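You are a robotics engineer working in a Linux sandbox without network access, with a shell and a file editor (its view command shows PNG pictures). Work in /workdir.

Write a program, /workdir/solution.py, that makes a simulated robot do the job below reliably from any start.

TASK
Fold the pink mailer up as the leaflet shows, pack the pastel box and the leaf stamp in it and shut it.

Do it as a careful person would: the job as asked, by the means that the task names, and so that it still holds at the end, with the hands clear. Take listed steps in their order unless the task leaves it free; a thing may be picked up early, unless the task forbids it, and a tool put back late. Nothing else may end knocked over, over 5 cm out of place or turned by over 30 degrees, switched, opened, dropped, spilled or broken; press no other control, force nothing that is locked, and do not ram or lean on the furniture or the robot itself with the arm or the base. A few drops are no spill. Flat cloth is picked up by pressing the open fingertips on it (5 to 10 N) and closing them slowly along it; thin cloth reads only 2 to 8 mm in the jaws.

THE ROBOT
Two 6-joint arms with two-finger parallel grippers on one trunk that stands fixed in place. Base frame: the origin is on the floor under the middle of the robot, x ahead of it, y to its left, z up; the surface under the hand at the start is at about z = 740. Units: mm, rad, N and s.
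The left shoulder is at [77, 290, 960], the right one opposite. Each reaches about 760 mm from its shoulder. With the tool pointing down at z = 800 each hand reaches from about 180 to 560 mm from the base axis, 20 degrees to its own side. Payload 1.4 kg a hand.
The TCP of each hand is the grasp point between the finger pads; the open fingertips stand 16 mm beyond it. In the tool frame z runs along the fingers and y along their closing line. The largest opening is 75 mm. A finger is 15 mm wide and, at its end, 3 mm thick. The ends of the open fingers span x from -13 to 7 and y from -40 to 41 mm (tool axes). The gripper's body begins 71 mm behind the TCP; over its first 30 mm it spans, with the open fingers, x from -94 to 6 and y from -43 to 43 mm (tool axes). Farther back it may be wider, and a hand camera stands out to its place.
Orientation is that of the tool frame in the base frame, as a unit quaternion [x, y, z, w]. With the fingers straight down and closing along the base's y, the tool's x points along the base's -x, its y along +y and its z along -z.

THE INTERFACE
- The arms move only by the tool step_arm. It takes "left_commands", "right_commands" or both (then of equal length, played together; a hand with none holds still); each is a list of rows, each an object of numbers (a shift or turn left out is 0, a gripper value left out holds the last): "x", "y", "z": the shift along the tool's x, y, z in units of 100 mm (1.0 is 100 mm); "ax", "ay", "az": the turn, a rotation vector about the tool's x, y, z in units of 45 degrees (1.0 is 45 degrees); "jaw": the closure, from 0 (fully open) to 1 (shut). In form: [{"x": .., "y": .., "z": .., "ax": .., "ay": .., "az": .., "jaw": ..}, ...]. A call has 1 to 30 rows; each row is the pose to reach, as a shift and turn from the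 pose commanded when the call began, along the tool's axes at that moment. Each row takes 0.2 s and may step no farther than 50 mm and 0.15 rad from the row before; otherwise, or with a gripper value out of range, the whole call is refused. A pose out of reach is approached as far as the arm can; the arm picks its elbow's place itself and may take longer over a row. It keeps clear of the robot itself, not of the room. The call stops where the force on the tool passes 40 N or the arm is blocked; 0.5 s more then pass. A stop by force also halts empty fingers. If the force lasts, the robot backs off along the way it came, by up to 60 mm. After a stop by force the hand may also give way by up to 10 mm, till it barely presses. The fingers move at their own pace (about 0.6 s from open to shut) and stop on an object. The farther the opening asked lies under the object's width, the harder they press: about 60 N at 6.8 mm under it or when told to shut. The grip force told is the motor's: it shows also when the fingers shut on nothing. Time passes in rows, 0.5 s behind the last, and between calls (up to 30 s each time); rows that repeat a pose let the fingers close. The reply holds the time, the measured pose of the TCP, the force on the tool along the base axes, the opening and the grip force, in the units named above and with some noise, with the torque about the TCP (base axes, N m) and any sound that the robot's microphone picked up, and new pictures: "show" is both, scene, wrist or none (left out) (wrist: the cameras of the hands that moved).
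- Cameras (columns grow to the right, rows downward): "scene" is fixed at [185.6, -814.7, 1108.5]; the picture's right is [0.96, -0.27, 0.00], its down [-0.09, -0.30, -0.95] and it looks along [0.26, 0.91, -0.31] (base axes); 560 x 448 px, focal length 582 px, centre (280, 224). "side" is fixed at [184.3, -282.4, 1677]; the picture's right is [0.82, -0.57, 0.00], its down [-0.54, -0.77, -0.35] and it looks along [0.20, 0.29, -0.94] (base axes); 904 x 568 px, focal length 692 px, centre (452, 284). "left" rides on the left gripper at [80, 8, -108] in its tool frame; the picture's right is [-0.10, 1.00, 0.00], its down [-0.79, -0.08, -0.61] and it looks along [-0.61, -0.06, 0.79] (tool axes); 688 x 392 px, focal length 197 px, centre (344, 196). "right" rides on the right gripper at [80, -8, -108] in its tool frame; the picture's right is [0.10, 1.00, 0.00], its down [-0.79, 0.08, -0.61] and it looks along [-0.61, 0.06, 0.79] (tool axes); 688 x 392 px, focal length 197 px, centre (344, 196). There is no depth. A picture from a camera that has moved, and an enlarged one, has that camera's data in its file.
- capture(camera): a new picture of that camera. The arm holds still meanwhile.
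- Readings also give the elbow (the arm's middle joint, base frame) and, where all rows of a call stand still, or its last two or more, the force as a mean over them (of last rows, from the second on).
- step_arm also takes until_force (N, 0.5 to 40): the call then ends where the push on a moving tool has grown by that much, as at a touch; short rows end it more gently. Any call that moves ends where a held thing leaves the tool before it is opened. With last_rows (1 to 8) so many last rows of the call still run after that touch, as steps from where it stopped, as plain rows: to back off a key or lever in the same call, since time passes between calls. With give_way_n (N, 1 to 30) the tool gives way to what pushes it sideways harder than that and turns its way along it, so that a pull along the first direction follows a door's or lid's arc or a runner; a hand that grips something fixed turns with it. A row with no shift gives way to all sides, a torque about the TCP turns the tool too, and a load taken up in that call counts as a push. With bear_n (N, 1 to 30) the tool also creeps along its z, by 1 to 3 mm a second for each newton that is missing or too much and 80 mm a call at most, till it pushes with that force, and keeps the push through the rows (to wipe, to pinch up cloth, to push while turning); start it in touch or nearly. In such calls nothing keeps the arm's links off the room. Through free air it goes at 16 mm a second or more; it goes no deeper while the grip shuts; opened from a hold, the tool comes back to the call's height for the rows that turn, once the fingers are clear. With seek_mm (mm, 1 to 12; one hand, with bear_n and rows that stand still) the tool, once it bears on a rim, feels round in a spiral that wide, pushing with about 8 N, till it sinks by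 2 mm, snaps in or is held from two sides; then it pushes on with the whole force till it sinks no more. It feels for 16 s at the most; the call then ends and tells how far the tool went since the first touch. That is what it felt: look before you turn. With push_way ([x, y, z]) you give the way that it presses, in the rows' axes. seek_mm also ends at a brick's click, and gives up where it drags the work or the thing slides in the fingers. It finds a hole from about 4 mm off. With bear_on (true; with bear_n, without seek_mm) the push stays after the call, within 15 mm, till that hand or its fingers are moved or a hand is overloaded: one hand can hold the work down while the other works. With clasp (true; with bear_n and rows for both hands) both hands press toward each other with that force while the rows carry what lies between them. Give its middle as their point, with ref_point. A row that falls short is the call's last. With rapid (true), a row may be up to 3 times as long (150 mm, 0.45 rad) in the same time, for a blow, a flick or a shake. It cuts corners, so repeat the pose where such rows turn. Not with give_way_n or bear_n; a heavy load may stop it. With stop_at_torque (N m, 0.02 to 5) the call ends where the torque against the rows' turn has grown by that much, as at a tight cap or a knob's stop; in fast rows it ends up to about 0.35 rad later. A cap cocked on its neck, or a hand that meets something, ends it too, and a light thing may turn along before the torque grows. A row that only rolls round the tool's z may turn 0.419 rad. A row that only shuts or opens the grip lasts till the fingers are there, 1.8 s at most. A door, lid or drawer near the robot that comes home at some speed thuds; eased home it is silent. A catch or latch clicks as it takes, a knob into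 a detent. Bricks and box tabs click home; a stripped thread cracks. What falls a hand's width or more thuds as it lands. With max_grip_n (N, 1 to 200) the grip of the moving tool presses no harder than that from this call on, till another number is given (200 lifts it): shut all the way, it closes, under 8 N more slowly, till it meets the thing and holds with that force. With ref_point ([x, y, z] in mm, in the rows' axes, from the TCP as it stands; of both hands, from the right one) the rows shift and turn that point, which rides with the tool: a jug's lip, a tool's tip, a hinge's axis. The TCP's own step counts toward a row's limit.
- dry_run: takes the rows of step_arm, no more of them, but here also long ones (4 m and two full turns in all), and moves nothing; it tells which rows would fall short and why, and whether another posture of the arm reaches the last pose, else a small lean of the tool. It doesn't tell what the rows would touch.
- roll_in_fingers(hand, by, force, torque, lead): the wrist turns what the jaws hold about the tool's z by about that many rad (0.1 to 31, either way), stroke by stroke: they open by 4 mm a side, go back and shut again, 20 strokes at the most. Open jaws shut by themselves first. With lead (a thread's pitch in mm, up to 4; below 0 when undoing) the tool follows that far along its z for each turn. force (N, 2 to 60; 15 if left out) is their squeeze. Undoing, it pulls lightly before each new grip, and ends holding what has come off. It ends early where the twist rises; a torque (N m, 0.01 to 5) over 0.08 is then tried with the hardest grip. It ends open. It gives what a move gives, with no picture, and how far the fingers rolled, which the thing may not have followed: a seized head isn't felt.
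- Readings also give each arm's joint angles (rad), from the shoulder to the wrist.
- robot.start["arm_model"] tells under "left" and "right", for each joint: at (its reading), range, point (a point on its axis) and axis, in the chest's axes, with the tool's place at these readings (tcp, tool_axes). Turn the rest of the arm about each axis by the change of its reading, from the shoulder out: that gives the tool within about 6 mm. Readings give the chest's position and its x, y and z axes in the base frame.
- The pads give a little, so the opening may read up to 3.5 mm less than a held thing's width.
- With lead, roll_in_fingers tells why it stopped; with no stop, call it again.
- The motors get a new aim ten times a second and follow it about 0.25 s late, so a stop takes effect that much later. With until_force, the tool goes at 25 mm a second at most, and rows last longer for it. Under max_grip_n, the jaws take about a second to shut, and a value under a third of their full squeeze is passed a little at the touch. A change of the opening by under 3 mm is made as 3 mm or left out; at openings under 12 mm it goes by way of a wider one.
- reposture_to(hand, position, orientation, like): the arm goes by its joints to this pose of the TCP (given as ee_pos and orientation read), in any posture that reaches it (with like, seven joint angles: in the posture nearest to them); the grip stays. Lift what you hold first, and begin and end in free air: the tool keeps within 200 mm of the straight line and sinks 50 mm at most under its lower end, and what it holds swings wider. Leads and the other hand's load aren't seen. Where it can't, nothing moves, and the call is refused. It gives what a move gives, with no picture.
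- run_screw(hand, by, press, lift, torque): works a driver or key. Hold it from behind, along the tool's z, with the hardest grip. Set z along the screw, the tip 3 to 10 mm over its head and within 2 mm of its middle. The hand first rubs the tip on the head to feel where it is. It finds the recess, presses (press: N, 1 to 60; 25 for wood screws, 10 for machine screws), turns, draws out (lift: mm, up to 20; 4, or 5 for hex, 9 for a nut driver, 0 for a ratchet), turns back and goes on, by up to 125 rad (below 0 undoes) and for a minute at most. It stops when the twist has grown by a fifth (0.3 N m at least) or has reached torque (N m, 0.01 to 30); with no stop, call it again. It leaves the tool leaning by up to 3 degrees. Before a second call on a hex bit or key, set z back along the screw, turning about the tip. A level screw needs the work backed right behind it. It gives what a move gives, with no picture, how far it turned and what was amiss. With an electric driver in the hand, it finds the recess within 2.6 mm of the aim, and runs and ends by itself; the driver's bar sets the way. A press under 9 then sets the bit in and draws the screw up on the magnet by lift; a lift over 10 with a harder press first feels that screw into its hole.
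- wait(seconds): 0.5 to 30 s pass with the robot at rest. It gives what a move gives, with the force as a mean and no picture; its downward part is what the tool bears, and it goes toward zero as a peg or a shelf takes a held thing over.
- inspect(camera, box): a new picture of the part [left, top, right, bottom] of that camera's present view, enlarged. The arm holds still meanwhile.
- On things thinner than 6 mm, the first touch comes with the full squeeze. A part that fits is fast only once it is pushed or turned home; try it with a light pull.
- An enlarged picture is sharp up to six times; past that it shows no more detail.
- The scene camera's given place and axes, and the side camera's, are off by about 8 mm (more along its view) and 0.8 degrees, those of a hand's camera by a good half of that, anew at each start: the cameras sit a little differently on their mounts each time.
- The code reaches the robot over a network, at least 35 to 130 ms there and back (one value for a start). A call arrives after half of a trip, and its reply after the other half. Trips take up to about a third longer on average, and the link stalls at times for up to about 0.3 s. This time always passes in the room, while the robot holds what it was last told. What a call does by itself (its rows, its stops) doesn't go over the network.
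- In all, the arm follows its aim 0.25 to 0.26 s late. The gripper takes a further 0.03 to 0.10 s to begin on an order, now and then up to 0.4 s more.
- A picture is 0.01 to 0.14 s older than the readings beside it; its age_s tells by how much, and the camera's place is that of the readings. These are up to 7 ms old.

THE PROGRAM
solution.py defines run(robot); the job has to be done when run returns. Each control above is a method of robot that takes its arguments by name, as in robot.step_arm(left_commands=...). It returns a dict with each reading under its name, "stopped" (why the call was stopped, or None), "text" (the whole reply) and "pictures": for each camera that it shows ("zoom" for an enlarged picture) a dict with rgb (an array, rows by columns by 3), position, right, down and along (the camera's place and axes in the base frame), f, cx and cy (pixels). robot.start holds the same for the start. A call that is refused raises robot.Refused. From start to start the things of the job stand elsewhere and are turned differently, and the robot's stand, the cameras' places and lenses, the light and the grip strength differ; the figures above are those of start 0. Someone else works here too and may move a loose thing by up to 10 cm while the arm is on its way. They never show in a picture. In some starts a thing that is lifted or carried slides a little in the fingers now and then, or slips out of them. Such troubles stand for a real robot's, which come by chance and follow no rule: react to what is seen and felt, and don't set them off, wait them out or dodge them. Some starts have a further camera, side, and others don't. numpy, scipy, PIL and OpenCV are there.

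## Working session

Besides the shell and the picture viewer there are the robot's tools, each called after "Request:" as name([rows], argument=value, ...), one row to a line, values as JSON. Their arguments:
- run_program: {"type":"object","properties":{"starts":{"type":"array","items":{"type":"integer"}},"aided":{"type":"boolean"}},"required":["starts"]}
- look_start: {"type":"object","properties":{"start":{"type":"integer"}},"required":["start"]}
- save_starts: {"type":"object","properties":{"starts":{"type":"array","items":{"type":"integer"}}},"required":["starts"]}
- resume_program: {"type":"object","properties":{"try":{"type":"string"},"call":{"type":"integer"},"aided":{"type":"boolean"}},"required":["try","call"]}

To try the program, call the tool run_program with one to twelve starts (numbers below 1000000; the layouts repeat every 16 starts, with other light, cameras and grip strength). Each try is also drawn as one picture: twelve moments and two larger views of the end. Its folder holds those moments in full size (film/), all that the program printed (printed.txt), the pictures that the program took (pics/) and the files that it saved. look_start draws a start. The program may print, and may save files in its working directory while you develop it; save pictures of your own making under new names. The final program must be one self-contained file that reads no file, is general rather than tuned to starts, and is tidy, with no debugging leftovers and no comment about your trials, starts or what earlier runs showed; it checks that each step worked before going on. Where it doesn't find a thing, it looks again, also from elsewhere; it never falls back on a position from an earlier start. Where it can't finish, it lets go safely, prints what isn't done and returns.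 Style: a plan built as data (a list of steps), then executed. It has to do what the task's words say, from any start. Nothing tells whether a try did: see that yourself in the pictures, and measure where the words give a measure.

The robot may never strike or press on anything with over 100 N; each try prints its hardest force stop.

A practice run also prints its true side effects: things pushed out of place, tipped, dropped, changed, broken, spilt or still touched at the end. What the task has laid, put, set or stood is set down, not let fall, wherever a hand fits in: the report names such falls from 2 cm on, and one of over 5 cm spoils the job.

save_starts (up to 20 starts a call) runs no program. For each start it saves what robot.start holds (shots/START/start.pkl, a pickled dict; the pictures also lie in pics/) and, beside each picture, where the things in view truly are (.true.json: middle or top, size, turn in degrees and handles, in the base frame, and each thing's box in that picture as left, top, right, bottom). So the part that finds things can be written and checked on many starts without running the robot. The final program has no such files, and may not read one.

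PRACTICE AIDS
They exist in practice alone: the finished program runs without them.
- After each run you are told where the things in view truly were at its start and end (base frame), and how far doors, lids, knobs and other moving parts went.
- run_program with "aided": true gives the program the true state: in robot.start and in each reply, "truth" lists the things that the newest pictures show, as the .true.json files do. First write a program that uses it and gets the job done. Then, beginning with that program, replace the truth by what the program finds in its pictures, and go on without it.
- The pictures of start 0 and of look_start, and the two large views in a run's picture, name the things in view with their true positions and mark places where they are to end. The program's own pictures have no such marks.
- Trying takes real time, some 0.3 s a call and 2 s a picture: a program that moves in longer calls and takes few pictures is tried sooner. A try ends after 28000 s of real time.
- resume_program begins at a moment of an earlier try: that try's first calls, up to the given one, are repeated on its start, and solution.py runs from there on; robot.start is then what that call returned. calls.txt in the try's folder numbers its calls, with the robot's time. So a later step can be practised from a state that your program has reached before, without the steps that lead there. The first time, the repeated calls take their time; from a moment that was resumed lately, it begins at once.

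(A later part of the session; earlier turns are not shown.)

```bash
cd /workdir && sed -n '/STEP 10 roll/,$p' runs/080_start57/log.txt | cut -c1-190 | head -42
```

```text
[348]1088s STEP 10 roll the right side wall over its ears
[350]   hold_floor 3  | L 0,36,7 m -5,3,-1 f 1,-1,-18 w22.6 F20
[351]   lift_strip 9  | R -25,-226,80 m -1,-1,-1 f 0,0,0 w60.1
[352]   lift_strip 11  | R -24,-226,11 m 0,0,0 f 0,0,0 w60.1
[353]   lift_strip 12  | R -28,-228,0 m -4,-2,0 f 0,0,-5 w60.1
[354]   lift_strip 13  | R -25,-214,1 m -1,2,1 f 0,6,-4 w60.8
[356]   lift_strip 14 rt=12 ro=35 ri=11 | R -23,-175,85 m 1,8,0 f 0,2,0 w60.5
[357]   lift_strip 15 rt=1 ro=14 ri=1 | R -21,-230,41 m 3,1,3 f 0,0,-1 w60.1
[358] GLANCE ro=14 true 14
[359]   bend_strip 5  | R -17,-203,9 m -1,1,1 f 0,-1,0
[360]   bend_strip 6 rt=70 ro=90 ri=11 rfe=90 rbe=90 | R -13,-61,72 m 3,0,2 f 0,0,-4
[360] INJECTED (10, 'roll_wall', 1, 'abort', 0)
[360] TROUBLE injected
[362]   park 11 rt=34 ri=2 rfe=88 L=-0 | R -9,-202,130 m 0,-1,0 f 0,0,0
[365]   park 11 ro=47 rbe=87 | L -42,197,129 m -2,0,-1 f 0,0,0
[369] LOOK 400,5,-4 err [ 2.4 -9.2 -1.5] F=89+0 B=89-1 lfe=89-5 lbe=89+8 rfe=88-4 ro=47-1 rt=34+0 ri=2+3 2s
[369]1153s STEP 10 roll the right side wall over its ears
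[371]   hold_floor 3  | L -1,36,7 m -6,3,-1 f 1,-1,-18 w20.5 F19
[372]   bend_strip 5  | R -16,-203,9 m 0,1,1 f 0,-1,1
[373]   bend_strip 6 rt=94 ro=77 ri=11 | R -18,-64,65 m -2,-4,-6 f 0,0,-3
[374]   roll_wall 7  | L -13,-32,84 m -3,1,-2 f 0,1,1
[375]   roll_wall 9  | L -17,-30,46 m -7,4,-10 f -1,1,2
[376]   roll_wall 10 M409,31,-1,0 rt=107 ro=48 ri=7 | R 0,-81,63 m 8,11,18 f 0,1,-4
[376] TROUBLE the side wall has sprung back
[378]   park 11 rt=59 ri=2 | R -10,-201,129 m 0,0,-1 f 0,0,0
[381]   park 11 M407,33,-2,0 | L -42,196,128 m -2,-1,-2 f 0,1,3
[385] LOOK 410,23,-3 err [ 3.4 -9.7 -1.1] F=89-0 B=89-1 lfe=89-5 lbe=89+8 rfe=88-4 ro=46-2 rt=59-22 ri=2+29 3s
[385]1205s STEP 10 draw the mailer to its workplace
[386]   grip_front 7  | L -56,44,41 m -3,0,-1 f 0,0,0 w27.3
[387]   grip_front 8 M404,33,-1,0 lt=93 F=90 | L -54,44,41 m -3,0,-1 f 0,1,1 w2.5
[388]   drag_mailer 6 M392,11,2,0 | L -68,18,41 m -2,1,-1 f 0,0,1 w2.5
[389]   let_go 4  | L -55,44,41 m -3,0,-1 f 0,1,2 w24.5
[393] LOOK 395,2,1 err [ 3.3 -9.  -1.5] F=90-0 lfe=89-5 lbe=89+8 lw=0+3 rfe=88-5 rt=59-22 ri=2+29 2s
[393]1231s STEP 10 roll the right side wall over its ears
[395]   hold_floor 3  | L -1,35,7 m -6,2,-1 f 2,-1,-18 w22.0 F21
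[396]   clasp_strip 9  | R -17,-116,13 m -1,0,0 f 0,0,1 w75.0
[397]   clasp_strip 10 rt=53 ro=72 | R -14,-98,27 m 2,-7,-3 f 1,7,-3 w75.0
[398]   clasp_strip 11 rt=13 ro=41 ri=80 | R -14,-115,12 m 1,-14,-11 f -1,4,-3 w59.2
[399]   roll_wall 7 M384,18,3,1 ro=39 | L -13,-34,60 m -3,0,-2 f 0,1,1
[400]   roll_wall 9  | L -17,-45,31 m -7,-3,-3 f -1,1,2
[401]   roll_wall 10 M392,17,6,2 rt=0 ro=36 ri=82 rfe=87 F=88 | R -10,-89,45 m -2,3,0 f -1,-1,1 w58.9
[402]   roll_wall 15 ro=39 | L -8,-67,27 m -2,-8,3 f -1,0,1 w22.0
```

```bash
cd /workdir && sed -n '/STEP 9 roll/,$p' runs/080_start63/log.txt | cut -c1-200 | sed -n '9,44p'; ls runs/080_start{53,57,63,62,49,50}/st_* | awk -F/ '{printf "%s %s; ", ($2!=p?$2:""), $3; p=$2}' | sed 's/st_//g; s/.pkl//g; s/080_start/\n/g' | cut -c1-400
```

```text
[333] GLANCE lo=16 true 14
[334]   bend_strip 5  | L -16,203,7 m 0,-1,-1 f 0,1,0
[335]   bend_strip 6 li=10 lt=86 lo=90 lfe=90 lbe=90 B=86 | L -17,62,64 m -1,2,-6 f 0,0,-2
[336]   roll_wall 7  | R -11,32,85 m -1,0,-1 f 0,0,0
[337]   roll_wall 9 lt=99 | R -13,33,52 m -3,-1,-4 f -1,-1,0
[338]   roll_wall 10  | L -4,90,46 m 4,-2,1 f 0,-1,0
[339]   roll_wall 15 M401,4,-4,0 li=60 | R -11,62,25 m -5,3,1 f 2,3,-3 w21.8
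[339] INJECTED (9, 'seat_wall', 1, 'abort', 0)
[339] TROUBLE injected
[340] REFUSED reposture_to was refused: it found no way there; nothing moved
[341]   park 11 M402,20,-6,0 li=47 lt=97 lo=89 | L -39,197,128 m 1,-1,-2 f 0,0,1
[344]   recover 10 M403,26,-7,0 li=28 lt=58 | R -23,-40,102 m 2,0,2 f 1,1,-2
[345]   park 11 lo=52 lfe=87 lbe=84 | R -12,-201,129 m -1,0,-1 f 0,0,0
[349] LOOK 406,22,-8 err [ 3.  -4.2 -1.4] F=88-0 B=86-1 lo=52-1 lt=58-10 li=28+15 rfe=88-4 2s
[349]1025s STEP 9 draw the mailer to its workplace
[350]   grip_front 7 li=45 lt=68 lo=78 lbe=127 F=92 B=91 | L -36,32,59 m 16,-12,17 f -1,1,-3 w28.1
[351]   grip_front 8 M414,26,-8,0 li=28 lt=58 lo=52 lbe=84 F=89 B=87 | L -41,32,56 m 11,-12,14 f 0,1,-4 w2.0
[352]   drag_mailer 6 M408,10,1,0 B=85 | L -50,6,56 m 13,-7,14 f 0,-1,-6 w2.0
[353]   let_go 4 lo=49 | L -45,39,51 m 7,-5,9 f -1,0,-2 w24.2
[354]   park 11 M407,13,0,0 li=26 lt=54 lo=44 | L -25,199,129 m 0,-1,-1 f 0,0,1
[357] LOOK 409,8,-1 err [ 2.  -4.9 -1.5] F=88-2 lt=54-9 li=26+15 rfe=87-4 2s
[357]1053s STEP 9 draw the mailer to its workplace
[358]   grip_front 7 M409,12,-1,0 li=44 lt=69 lo=77 lbe=128 B=90 | L -38,31,58 m 16,-13,16 f -1,1,-3 w30.0
[359]   grip_front 8 M408,16,-1,0 li=34 lt=73 lo=45 lbe=84 B=86 | L -49,39,45 m 2,-5,3 f 0,0,-1 w2.3
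[360]   drag_mailer 6 M398,12,1,0 li=28 lt=58 | L -62,32,46 m 4,-2,4 f 0,0,-2 w2.3
[361]   let_go 4  | L -49,42,45 m 2,-2,3 f 0,0,0 w24.6
[365] LOOK 400,7,0 err [ 2.4 -4.8 -0.7] F=88-0 lt=57-10 li=27+15 rfe=87-4 2s
[365]1077s STEP 9 roll the left side wall over its ears
[367]   hold_floor 3  | R -3,-35,5 m -8,-2,-3 f 2,1,-17 w22.6 F19
[368]   clasp_strip 9  | L -14,116,12 m 2,0,-1 f 0,-1,-1 w74.9
[369]   clasp_strip 10 lt=54 lo=67 lbe=86 | L -12,99,26 m 4,7,-4 f 0,-6,-1 w74.9
[370]   clasp_strip 11 li=105 lt=8 lo=42 lbe=84 | L -14,112,14 m 0,11,-9 f 0,-4,-4 w60.8
[371]   roll_wall 7 M395,7,2,1 lt=12 lo=38 | R -10,34,60 m 0,-1,-2 f 0,0,0
[372]   roll_wall 9  | R -15,43,30 m -5,0,-4 f 0,0,0
[373]   roll_wall 10 M403,10,-1,2 lt=-2 lo=40 F=80 | L -6,90,44 m 2,-2,-1 f 0,0,1 w60.8
[374]   roll_wall 15  | R -10,68,25 m -4,9,2 f 0,0,1 w21.8

49 000_k0;  064_k1;  090_k1;  100_k1;  164_k2;  182_k2;  211_k3;  220_k3;  236_k4;  248_k5;  257_k5;  269_k6;  284_k7;  299_k8;  312_k9;  343_k10;  351_k10;  382_k11;  391_k11;  403_k12;  415_k13;  430_k14;  463_k14;  495_k14;  520_k14;  545_k14;  570_k14;  599_k14;  624_k14;  649_k14;  674_k14;  703_k14;  728_k14;  753_k14;  778_k14; 
50 000_k0;  064_k1;  091_k1;  101_k1;  165_k2;  190_k3;  199_k3;  215_k4;  227_k5;  236_k5;  248_k6;  263_k7;  278_k8;  291_k9;  299_k9;  330_k10;  361_k11;  370_k11;  382_k12;  394_k13;  409_k14;  443_k15;  476_k16;  495_k17; 
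53 000_k0;  064_k1;  090_k1;  100_k1;  110_k1;  174_k2;  192_k2;  232_k3;  241_k3;  257_k4;  269_k5;  281_k6;  296_k7;  311_k8;  324_k9;  345_k9;  361_k9;  372_k9;  380_k9;  388_k9; 
57 000_k0;  064_k1;  088_k1;  098_k1;  162_k2;  176_k2;  216_k3;  225_k3;  241_k4;  253_k5;  262_k5;  274_k6;  289_k7;  304_k8;  317_k9;  348_k10;  369_k10;  385_k10;  393_k10; 
62 000_k0;  064_k1;  093_k1;  103_k1;  167_k2;  185_k2;  203_k2;  232_k3;  242_k3;  251_k3; 
63 000_k0;  064_k1;  110_k1;  120_k1;  184_k2;  222_k3;  231_k3;  247_k4;  259_k5;  268_k5;  280_k6;  295_k7;  310_k8;  323_k9;  349_k9;  357_k9;  365_k9; 
```

```bash
cd /workdir; ls; wc -l dev/*.py; cat build.py
```

```text
build.py
dev
ex
lg
old
op
pics
runs
shots
solution.py
start0
tools
v
    68 dev/a_geom.py
   323 dev/b_arm.py
   175 dev/c_pic.py
   134 dev/d_flat.py
   185 dev/e_model.py
   110 dev/f_things.py
   186 dev/h_job.py
   230 dev/i_carry.py
   420 dev/j_fold.py
   111 dev/k_plan.py
   130 dev/z_dev.py
  2072 total
#!/usr/bin/env python3
"""build.py final | build.py STOP [state.pkl|-] [extra.py]"""
import sys,glob,base64,zlib
src=''.join(open(f).read() for f in sorted(glob.glob('/workdir/dev/[a-y]_*.py')))
if sys.argv[1]!='final':
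    blob=repr(base64.b64encode(zlib.compress(open(sys.argv[2],'rb').read())).decode()) if len(sys.argv)>2 and sys.argv[2]!='-' else 'None'
    src+=open('/workdir/dev/z_dev.py').read()+f'\nSTOP={sys.argv[1]}\nRESUME={blob}\n'+(open(sys.argv[3]).read() if len(sys.argv)>3 else '')
open('/workdir/solution.py','w').write(src)
compile(src,'s','exec')
```

```bash
cd /workdir; cat dev/h_job.py; cat dev/k_plan.py
```

```text
# ----------------------------------------------------------------------------------------------
# The job's state, and looking
# ----------------------------------------------------------------------------------------------
class Job:
    """The robot, and what it has seen and heard of its work so far."""

    def __init__(self, robot):
        self.rig = Rig(robot)
        self.arms = self.rig.arms
        self.casts = {name: colour_cast(data["rgb"]) for name, data in robot.start["pictures"].items()}
        self.scene = None       # the scene camera's true place and axes
        self.box = None
        self.table = None       # map of the free table top
        self.things = {}
        self.faces = {}         # by thing: the print on its top
        self.latched = set()    # the side walls whose tabs have clicked
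        self.way_back = {}      # by hand: how to put down what it carries, or to get out of the mailer

    def go(self, name, *aims, **options):
        return self.rig.move({name: list(aims)}, **options)

    def picture(self, camera):
        """A new picture, with the camera's calibrated pose."""
        picture = Picture(self.rig.call("capture", camera=camera)["pictures"][camera], self.casts[camera], camera)
        if camera in self.arms:
            arm, (place, axes) = self.arms[camera], LENS[camera]
            arm.q = inverse(arm.side, picture.p - picture.R @ axes.T @ place, picture.R @ axes.T)
            picture.joints = arm.q, arm.way.copy()
            picture.p, picture.R = arm.lens_at(*picture.joints, arm.errors)
        elif self.scene:
            picture.p, picture.R = self.scene
        return picture

    def check(self, name, within, otherwise):
        """Make sure that a hand has got to its aim."""
        if np.linalg.norm(self.rig.miss(name)) > within:
            raise Trouble(otherwise)

    def glance(self, name, states):
        """Which of some folds the mailer has, as a hand sees it from where it is."""
        picture = self.picture(name)
        return min(states, key=lambda folds: mismatch([picture], self.box.folded(folds)))

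    def let_go(self, name):
        """End a hand's push and its squeeze."""
        arm = self.arms[name]
        if arm.aim.shut:
            self.go(name, Aim(push=ZERO, finger=0), Aim(gap=min(arm.width + 22, 75), shut=False),
                    hold=2, speed=10, max_grip_n=200)
        elif arm.aim.push.any():
            self.go(name, Aim(push=ZERO, finger=0), Aim(arm.aim.middle() - 8 * unit(arm.aim.push)), speed=10)

    def in_turn(self, names):
        """The order in which hands move off: a working one, one that holds, one that stands aside."""
        return sorted(names, key=lambda n: (self.arms[n].aim.p[2] > TABLE + 230, np.linalg.norm(self.arms[n].aim.push)))

    def park(self, *names, shift=ZERO):
        """Draw the hands out along their fingers and bring them to where they see the mailer."""
        x, y = np.clip(self.box.pose[:2], (340, -60), (460, 60)) if self.box else (380, 0)
        for name in self.in_turn(names or SIDE):
            s, arm = SIDE[name], self.arms[name]
            place, R = vec(x - 25, y + s * 200, TABLE + 130) + shift * (1, s, 1), attitude(0, 8, -s * 25)
            if np.linalg.norm(arm.aim.p - place) < 20 and np.allclose(arm.aim.R, R, atol=0.05):
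                continue
            self.let_go(name)
            p, back = arm.aim.middle(), -arm.aim.R[:, 2]
            clear = p + back * np.clip((TABLE + 100 - p[2]) / max(back[2], 0.3), 0, 140)
            self.go(name, Aim(clear, finger=0), Aim(place + (clear - place) * (0, 0, 0.5)), Aim(place, R, 0.0),
                    max_grip_n=200)

    def recover(self):
        """After a step was cut short: put down what the hands carry, and draw them clear."""
        for name in self.in_turn(SIDE):
            for _ in range(3):
                self.rig.anchor(name)
                path = self.way_back.pop(name, [])
                if self.arms[name].aim.shut and self.arms[name].width < 30:      # it has lost its load
                    path = [Aim(aim.p + 25 * UP) for aim in path if aim.p[2] > TABLE + 70]
                with suppress(Trouble):
                    if path:
                        self.go(name, *path, speed=15)
                    self.park(name)
                    break
            self.rig.anchor(name)

    def look(self, expected=None, choices=()):
        """Find how the mailer stands and is folded now, if need be from other places."""
        choices = [[*options, {name: self.box.folds[name] for name in options[0]}] for options in choices]
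        for reach, shift in ((25, ZERO), (120, ZERO), (120, vec(-30, 40, 70)), (160, vec(20, -30, 130))):
            self.park(shift=shift)
            pictures = [self.picture(camera) for camera in (*SIDE, *["scene"] * bool(self.scene))]
            box = fit_mailer(pictures, self.box.folded(expected or {}), choices, reach)
            if box:
                self.box = box
                return
        raise Trouble("the mailer is not to be made out")


# ----------------------------------------------------------------------------------------------
# Calibration
# ----------------------------------------------------------------------------------------------
# Looks at the flat blank for the left hand (mirrored for the right one):
# fingertips ahead of, beside and above the blank's middle; roll, tilt ahead, tilt inwards.
SURVEY = [(60, 90, 150, 0, 0, 0), (20, 30, 110, -45, 20, 10), (-10, -10, 130, -90, 5, 25),
          (-20, 60, 70, -100, -10, 5), (30, 20, 120, -125, 15, 10), (90, 30, 80, -20, 25, 30),
          (100, 90, 140, 35, 15, 10), (60, 130, 70, 10, -10, 20), (0, 70, 190, -60, 0, 30)]


def stand_aside(job, *names):
    job.rig.move({n: Aim(vec(300, SIDE[n] * 330, 980), attitude(-SIDE[n] * 30, 15), 0.0, ZERO, 0, False)
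                  for n in names}, speed=40)


def survey(job, name, pose):
    """A hand's pictures of the blank from many sides. Learns the joints' friction on the way."""
    arm, s, pictures, lags = job.arms[name], SIDE[name], [], []
    for ahead, beside, above, roll, forth, inwards in SURVEY:
        R = attitude(s * roll, forth, -s * inwards)
        p = vec(max(pose[0] + ahead, 300), s * max(s * pose[1] + beside, -90), TABLE + above)
        while arm.room(p, R) < 0.08:
            p += 0.1 * (vec(330, s * 170, p[2]) - p)
            R = R @ rot(0.05 * rotvec(R.T @ attitude(-s * 40, 10, -s * 10)))
        job.go(name, Aim(p, R), speed=40)
        pictures.append(job.picture(name))
        lags.append((arm.way.copy(), arm.lag()))
    arm.learn_friction(*map(np.array, zip(*lags)))
    stand_aside(job, name)
    return pictures


def touch_blank(job, name, box):
    """Where the hand's camera sees its fingertips, and a picture taken as they rest on the card."""
    arm, s = job.arms[name], SIDE[name]
    R = attitude(-s * 45, 8, -s * 8)
    spot = max((box.at(u, s * v, 0) for u in (-25, 0, 25, 80) for v in (0, 40, 110)),
               key=lambda p: min(arm.room(p, R), 0.3, (p[0] - 220) / 200) - 0.001 * np.linalg.norm(p - box.origin))
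    job.go(name, Aim(spot + 90 * UP, R), Aim(spot + 25 * UP))
    data = job.rig.call("inspect", camera=name, box=[290, 150, 400, 215])["pictures"]["zoom"]
    ray = fingertip_ray(Picture(data, job.casts[name], name), name)
    job.go(name, Aim(spot - 9 * UP), speed=6)
    picture = job.picture(name)
    job.go(name, Aim(spot + 90 * UP))
    stand_aside(job, name)
    return ray, picture


def calibrate(job):
    """Learn where the hands and the cameras truly are, from the known outline of the flat blank."""
    job.scene = job.box = job.table = None
    for name in SIDE:
        job.rig.anchor(name)
    stand_aside(job, *SIDE)
    pose, share = find_blank([job.picture(camera) for camera in (*SIDE, "scene")])
    if share < 0.2:
        raise Trouble("no flat mailer is in sight")

    def views_of(pictures):
        seen = [(p, camera_on_blank(p, pose)) for p in pictures]
        return [(p.camera, *p.joints, *view) for p, view in seen if view]

    pictures = [p for name in SIDE for p in survey(job, name, pose)]
    views = views_of(pictures)
    if min(sum(view[0] == name for view in views) for name in SIDE) < 5:
        raise Trouble("too few clear views of the flat mailer")
    pose = fit_arms(job.arms, pose, views, {}, [])[0]
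    touched = {name: touch_blank(job, name, Mailer(pose)) for name in SIDE}
    pose, misfit = fit_arms(job.arms, pose, views + views_of([p for _, p in touched.values()]),
                            {name: ray for name, (ray, _) in touched.items() if ray is not None},
                            [(name, *p.joints) for name, (_, p) in touched.items()])
    scene = camera_on_blank(job.picture("scene"), pose)
    job.box = Mailer(pose)
    job.look()
    if np.percentile(misfit, 85) > 2.5 or np.abs(job.box.pose - pose).max() > 4:
        raise Trouble("the views of the flat mailer disagree")
    origin, axes = placed(pose)
    job.scene = scene and (origin + axes @ scene[0], axes @ scene[1])
    for p in pictures:
        p.p, p.R = job.arms[p.camera].lens_at(*p.joints, job.arms[p.camera].errors)
    job.things = {name: find_thing(name, pictures[::2]) for name in SIZES}
    job.table = free_table(pictures, [(OUTLINE, pose)] + [(t.outline, t.pose) for t in job.things.values() if t])


def calibrated(job):
    return job.table is not None


# ----------------------------------------------------------------------------------------------
# The plan
# ----------------------------------------------------------------------------------------------
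@dataclass
class Step:
    what: str
    do: object              # does it, given the job
    done: object            # tells whether it is done, given the job
    expected: dict = None   # the folds that it should leave
    choices: tuple = ()     # the folds that it may leave instead
    needs: tuple = ()       # steps that are done before each try, unless they hold already
    tries: int = 3


def folded(least, *hinges):
    return lambda job: all(job.box.folds[hinge] >= least for hinge in hinges)


ROOM = Step("make room", make_room, has_room)
SLIDE = Step("square the flat mailer up", slide_blank, partial(stands_right, within=(7, 20, 6)), needs=(ROOM,), tries=4)
DRAG = Step("draw the mailer to its workplace", drag_mailer,
            lambda job: stands_right(job) or job.box.folds["lid"] >= TUCKED, choices=(between("front", 40, 90),))


def ears_step(name):
    ears = [f"{name} {wall} ear" for wall in ("front", "back")]
    return Step(f"fold the {name} ears in", partial(fold_ears, name=name), folded(75, *ears), dict.fromkeys(ears, 87),
                (*[between(ear, -20, 100, 8) for ear in ears], between("front", 70, 90), between("back", 70, 90)),
                (DRAG,))


def side_step(name):
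    hinges = [f"{name} {part}" for part in ("outer wall", "wall top", "inner wall")]
    states = [dict(zip(hinges, angles)) for angles in (
        (0, 0, 0), (7, 0, 0), (14, 1, 1), (25, 5, 5), (45, 5, 5), (45, 20, 10), (45, 40, 10), (45, 40, 35),
        (45, 50, 60), (55, 55, 57), (90, 77, 94), (90, 78, 102), (90, 91, 89))]
    return Step(f"roll the {name} side wall over its ears", partial(fold_side, name=name),
                lambda job: name in job.latched and job.box.folds[hinges[0]] > 78, states[-1],
                (states, between("front", 70, 90), between("back", 70, 90)), (DRAG, ROOM), tries=5)


def wing_step(name):
    return Step(f"fold the {name} wing", partial(fold_wing, name=name), folded(85, name + " wing"),
                {name + " wing": 95}, (between(name + " wing", -15, 105, 15), between("lid", -20, 20)), (DRAG,))


PLAN = [
    Step("calibrate on the flat mailer", calibrate, calibrated),
    Step("calibrate at the workplace", calibrate, calibrated, needs=(ROOM, SLIDE)),
    Step("raise the front wall", raise_front, folded(55, "front"), {"front": 65}, (between("front", 0, 90),),
         (replace(SLIDE, done=partial(stands_right, within=(20, 30, 12))),), tries=6),
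    Step("raise the back wall", raise_back, folded(33, "back"), {"back": 43},
         (between("back", 0, 60), between("front", 10, 90)), (ROOM, DRAG)),
    Step("set the back wall upright", set_back, folded(78, "back"), {"back": 88},
         (between("back", 30, 100), between("lid", -10, 30), *[between(f"{name} back ear", -30, 0) for name in SIDE]),
         (DRAG,)),
    Step("set the front wall upright", set_front, folded(78, "front"), {"front": 86},
         (between("front", 30, 100), between("back", 70, 100), *[between(f"{name} front ear", -20, 0) for name in SIDE]),
         (DRAG,)),
    ears_step("right"),
    ears_step("left"),
    Step("square the front and back walls", square_walls, folded(84.5, "front", "back"), {"front": 88, "back": 88},
         (between("front", 70, 90), between("back", 70, 90)), (DRAG,), tries=2),
    side_step("left"),
    side_step("right"),
    wing_step("left"),
    wing_step("right"),
    Step("fold the tuck flap", fold_tuck, folded(60, "tuck"), {"tuck": 74, "lid": -24},
         (between("lid", -40, 10), between("tuck", 0, 90, 15)), (DRAG,)),
    *[Step(f"pack the {what}", partial(pack, what=what), partial(packed, what=what), needs=(ROOM, DRAG), tries=5)
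      for what in SIZES],
    Step("shut the lid", shut_lid, is_shut, {"lid": 91, "tuck": 88},
         (between("lid", -30, 90), between("tuck", 60, 105, 15)), (DRAG,)),
]


def attempt(job, step, action):
    """The result of an action, or None if it was cut short."""
    try:
        return action(job)
    except Trouble as trouble:
        print(f"{step.what}: {trouble}")
        job.recover()


def carry_out(job, step):
    """Do a step, look at the result, and try again while it isn't done. Tells whether it is."""
    for _ in range(step.tries):
        for need in step.needs:
            if calibrated(job) and not need.done(job):
                carry_out(job, need)
        attempt(job, step, step.do)
        if calibrated(job):
            attempt(job, step, Job.park)
            job.look(step.expected, step.choices)
        if attempt(job, step, step.done):
            return True
    return False


def run(robot):
    job = Job(robot)
    for k, step in enumerate(PLAN):
        try:
            if not carry_out(job, step):
                raise Trouble(f"it was not possible to {step.what}")
        except Exception as trouble:
            print(f"Stopped: {trouble}. Not done: " + "; ".join(later.what for later in PLAN[k:]) + ".")
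            job.recover()
            return
    print("The mailer is folded, packed and shut.")
```

```bash
cd /workdir; cat dev/i_carry.py
```

```text
# ----------------------------------------------------------------------------------------------
# Making room, and packing
# ----------------------------------------------------------------------------------------------
STRIPS_ROOM = rectangle(110, 610)       # the hands come down to the table here to lift the side strips
PACKING_TILTS = (15, 22)                # so tilted, the hand fits in between the mailer's wings
ANY_TILT = (-22, -10, 2, 10, 18, 26)
# Where the left hand goes to search the table (mirrored for the right one): x, y, height and roll.
SEARCH = [(340, 410, 160, -80), (330, 220, 170, -90), (390, 340, 190, 0), (320, 440, 130, -35)]


def workplaces(job):
    """Where the mailer should stand now and later: square before the robot, on the table, and clear
    of what stands behind it. The less of it lies flat, the less room it needs."""
    x, y = (MAP_CORNER[k] + MAP_STEP * np.arange(MAP_SIZE[k]) for k in (0, 1))
    free = x[job.table[:, np.abs(y) < 90].mean(1) > 0.9]
    near, far = free.min(), free[np.argmax(np.r_[np.diff(free) > 3 * MAP_STEP, True])]
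    places = [vec(max(min(best, far - behind), near + before), 0, 0)
              for best, before, behind in ((365, 126, 282), (343, 56, 282), (398, 60, 186), (358, 60, 186))]
    if places[0][0] < 346:
        places[0] = vec(far - 276, -60, -30)       # askew, so that a hand fits in between it and the deck
    folds = job.box.folds
    return places[3 if len(job.latched) == 2 else 2 if folds["back"] > 70 else 1 if folds["front"] > 45 else 0:]


def room_needed(job, spare=0):
    """The cells that the mailer and the hands that fold it will pass over."""
    if job.box.folds["back"] > 70:
        shapes = [rectangle(230, 270)] + [STRIPS_ROOM] * (len(job.latched) < 2)
        return footprint([(shape, job.box.pose) for shape in shapes], spare)
    stops = [job.box.pose] + workplaces(job)[:-1]
    poses = [a + t * (b - a) for a, b in zip(stops, stops[1:]) for t in np.linspace(0, 1, 8)]
    return footprint([(OUTLINE, pose) for pose in poses] + [(STRIPS_ROOM, stops[-1])], 10 + spare)


def grip_axes(turn, tilt):
    """Tool axes that close across a thing's width, with the flared side tilted up."""
    return attitude(turn) @ ry(-tilt * DEG)


def grip_point(thing):
    return thing.foot + (thing.height - 8) * UP


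def hand_gap(points, p, R):
    """About how far the open hand stays from the nearest of some points."""
    local = (points - p) @ R
    x, y, z = local.T
    flare, half = (np.interp(-z, (0, 30, 48, 62, 125), column) for column in ((5, 32, 54, 94, 94), (40, 47, 54, 59, 45)))
    return min(np.max([-flare - x, x - 6, np.abs(y) - half, z], 0).min(),
               (np.linalg.norm(local[:, None] - BULGES[-2:, :3], axis=-1) - (30, 58)).min())


def grip_turns(name, thing):
    return [a for a in (thing.pose[2] % 180 + k * 180 for k in (-1, 0)) if -150 < a * SIDE[name] < 65]


def best_grip(job, thing, goal, tilts, like=None):
    """The hand, and its axes at the thing and at its goal, that leave the joints the most room
    and stay clear of the mailer. A grip `like` the one that a hand is set for is preferred."""
    card = job.box.lay(PANEL_EDGES, CARD / 2)[0]

    def ease(name, a, b, tilt):
        poses = [(grip_point(thing) + t * (goal.foot - thing.foot), grip_axes(a + t * (b - a), tilt))
                 for t in (0, 0.5, 1)]
        room = min(job.arms[name].room(p + rise * UP, R) for p, R in poses[::2] for rise in (0, 80))
        gap = min(hand_gap(card, p + rise * UP, R) for p, R in poses for rise in (8, 50))
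        return (min(room, 0.3) + 0.02 * min(gap, 12) - 0.003 * abs(tilt - 10) - 0.0003 * abs(a - b)
                + 0.0005 * SIDE[name] * thing.pose[1] + 0.2 * alike((name, poses[0][1]), like))
    name, a, b, tilt = max(((name, a, b, tilt) for name in SIDE for a in grip_turns(name, thing)
                            for b in grip_turns(name, goal) for tilt in tilts), key=lambda grip: ease(*grip))
    return name, grip_axes(a, tilt), grip_axes(b, tilt)


def alike(grip, other):
    return other is not None and grip[0] == other[0] and np.linalg.norm(rotvec(grip[1].T @ other[1])) < 0.6


def search_for(job, what):
    """Look for a thing all over the table."""
    for x, y, height, roll in SEARCH:
        job.rig.move({n: Aim(vec(x, s * y, TABLE + height), attitude(s * roll)) for n, s in SIDE.items()}, speed=40)
        thing = find_thing(what, [job.picture(camera) for camera in (*SIDE, *["scene"] * bool(job.scene))])
        if thing and (np.abs(job.box.local(thing.foot)[:2]) > (70, 105)).any():
            job.park()
            return thing
    raise Trouble(f"the {what} is not in sight")


def hover_over(job, what, goal_for, tilts):
    """Bring a hand over a thing and see just where it lies. Gives the thing, its goal and the grip."""
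    for _ in range(4):
        last = job.things[what] or search_for(job, what)
        name, R, _ = best_grip(job, last, goal_for(last), tilts)
        job.go(name, Aim(job.arms[name].aim.p + 15 * UP, R, 75), Aim(grip_point(last) + 125 * UP),
               Aim(grip_point(last) + 60 * UP))
        picture = job.picture(name)
        thing = job.things[what] = find_thing(what, [picture], last.foot, 110)
        if thing and np.linalg.norm(thing.foot - last.foot) < 20:
            job.faces[what], goal = top_view(picture, thing), goal_for(thing)
            grip = best_grip(job, thing, goal, tilts, (name, R))
            if alike(grip, (name, R)):
                return thing, goal, grip
        job.park(name)
    raise Trouble(f"the {what} is not to be made out")


def carry(job, thing, goal, grip, via):
    """Take a thing up, carry its foot through the given points, and set it down at its goal."""
    name, R_from, R_to = grip
    arm, start, end = job.arms[name], grip_point(thing), grip_point(goal)
    job.go(name, Aim(start + 25 * UP, R_from))
    job.rig.settle(name)
    job.go(name, Aim(start, gap=thing.width + 13), speed=8)
    if job.rig.miss(name)[2] > 5:
        raise Trouble(f"a finger came down on the {thing.name}")
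    job.go(name, Aim(gap=thing.width, shut=True), hold=6, max_grip_n=25)
    path = [Aim(start + 10 * UP, R_from)] + [Aim(p + start - thing.foot, R_to) for p in via]
    for k, aim in enumerate(path + [Aim(end + 4 * UP)]):
        if k == len(path):
            job.rig.settle(name)
            held = find_by_print(job.picture(name), Thing(thing.name, goal.pose, via[-1][2]), job.faces[thing.name])
            if held and np.linalg.norm(held.foot - via[-1]) > 22:
                raise Trouble(f"the {thing.name} has slid in the fingers")
        job.way_back[name] = path[:k][::-1] + [Aim(start, R_from)]
        job.go(name, aim, speed=22 if 0 < k < len(path) else 10)
        if abs(arm.width - thing.width) > 6:
            raise Trouble(f"the {thing.name} is not in the fingers")
    if job.rig.miss(name)[2] > 12:
        raise Trouble(f"something is in the way of the {thing.name}")
    job.go(name, Aim(end, push=-2 * UP), speed=4, hold=1)
    job.way_back.clear()
    job.go(name, Aim(gap=thing.width + 5, shut=False), Aim(), Aim(push=ZERO), Aim(end + 20 * UP),
           speed=8, max_grip_n=200)
    job.go(name, Aim(path[-1].p + 20 * UP, gap=20), speed=15)
    job.things[thing.name] = goal


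def parking_place(job, thing):
    """The nearest free and handy place outside the room that the folding needs."""
    others = [(t.outline, t.pose) for t in job.things.values() if t and t.name != thing.name]
    taken = room_needed(job, 8) | footprint(others, 20) | ~job.table
    places = []
    for turn, size in ((0, (thing.length + 24, 95)), (90, (95, thing.length + 24))):
        blocked = cv2.dilate(np.uint8(taken), np.ones(np.int32(np.divide(size, MAP_STEP)) // 2 * 2 + 1))
        for p in (MAP_CORNER + MAP_STEP * np.argwhere(blocked == 0)):
            stretch = np.linalg.norm(np.abs(p) - (60, 300))
            if p[0] > 270 and p[1] * thing.pose[1] > 0 and stretch < 520:
                places.append((np.linalg.norm(p - thing.pose[:2]) + 4 * max(stretch - 440, 0) + 0.2 * turn, *p, turn))
    arm = job.arms["left" if thing.pose[1] > 0 else "right"]
    for _, *pose in sorted(places):
        goal = Thing(thing.name, pose)
        if arm.room(grip_point(goal), grip_axes(-arm.side * pose[2], PACKING_TILTS[-1])) > 0.08:
            return goal
    raise Trouble(f"there is no place for the {thing.name} to wait")


def badly_placed(job, thing, spare=0):
    """Whether a thing lies in the way of the folding, or where no hand can take it for packing."""
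    room = max(job.arms[name].room(grip_point(thing), grip_axes(turn, tilt))
               for name in SIDE for turn in grip_turns(name, thing) for tilt in PACKING_TILTS)
    in_the_way = (room_needed(job, spare) & footprint([(thing.outline, thing.pose)])).any()
    return thing.z == TABLE and (in_the_way or room < 0.02 + spare / 200)


def make_room(job):
    """See where the things to be packed lie, and move those that are badly placed."""
    def goal_for(thing):
        return parking_place(job, thing) if badly_placed(job, thing, spare=4) else thing
    for what in SIZES:
        if not job.things[what] or badly_placed(job, job.things[what]):
            for _ in range(3):
                thing, goal, grip = hover_over(job, what, goal_for, ANY_TILT)
                if goal is thing:
                    break
                carry(job, thing, goal, grip, [goal.foot + 10 * UP])
            job.park()


def has_room(job):
    return all(thing and not badly_placed(job, thing) for thing in job.things.values())


def packing_place(box, what, beside=0):
    """The things are stacked in the middle of the mailer, the larger one first."""
    under = sum(size[2] for size in list(SIZES.values())[:list(SIZES).index(what)])
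    return Thing(what, (*box.at(0, beside, 0)[:2], box.pose[2] + 90), TABLE + CARD + under)


def pack(job, what):
    """While one hand holds the mailer, the other brings a thing over its front corner, in between
    the wings, and sets it down. One that lies badly in there is only set right."""
    b, thing, goal = job.box, job.things[what], packing_place(job.box, what)

    def beside(thing):
        if badly_placed(job, thing):
            job.things[what] = thing
            raise Trouble(f"the {what} has to be moved to a better place first")
        return Thing(what, (*b.at(-45, math.copysign(200, b.local(thing.foot)[1]), 0)[:2], goal.pose[2]))
    inside = thing and thing.z > TABLE
    if inside:
        grip = best_grip(job, thing, goal, PACKING_TILTS)
    else:
        thing, stop, grip = hover_over(job, what, beside, PACKING_TILTS)
    name, s = grip[0], SIDE[grip[0]]
    doorway = [Aim(b.at(-45, s * 150, 125)), Aim(b.at(-45, 0, 115))]
    hold_rim(job, OTHER[name])
    if inside:
        job.go(name, Aim(R=grip[2], gap=thing.width + 13), *doorway, Aim(grip_point(thing) + 80 * UP))
        via = [goal.foot + 8 * UP]
    else:
        rise = stop if abs(b.local(thing.foot)[1]) > 130 else thing
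        via = [rise.foot + 12 * UP, rise.foot + 80 * UP, b.at(-40, s * 15, 80), b.at(0, s * 8, 78)]
    carry(job, thing, packing_place(b, what, s * 8), grip, via)
    job.go(name, *doorway[::-1])


def packed(job, what):
    """Look into the mailer: does the thing lie there, clear of where the wings and the tuck go?"""
    b, last = job.box, job.things[what]
    if what not in job.faces:
        return False
    job.go("left", Aim(b.at(-40, 190, 140), b.turned(-90, 0, -15), 20), Aim(b.at(-30, 0, 115)))
    thing = find_by_print(job.picture("left"), packing_place(b, what), job.faces[what])
    job.go("left", Aim(b.at(-40, 170, 135)))
    job.park()
    job.things[what] = thing or (last if last and last.z == TABLE else None)
    if not thing:
        return False
    u, v, _ = b.local(thing.edges()[0]).T
    return u.min() > -44 and u.max() < 54 and np.abs(v).max() < 71
```

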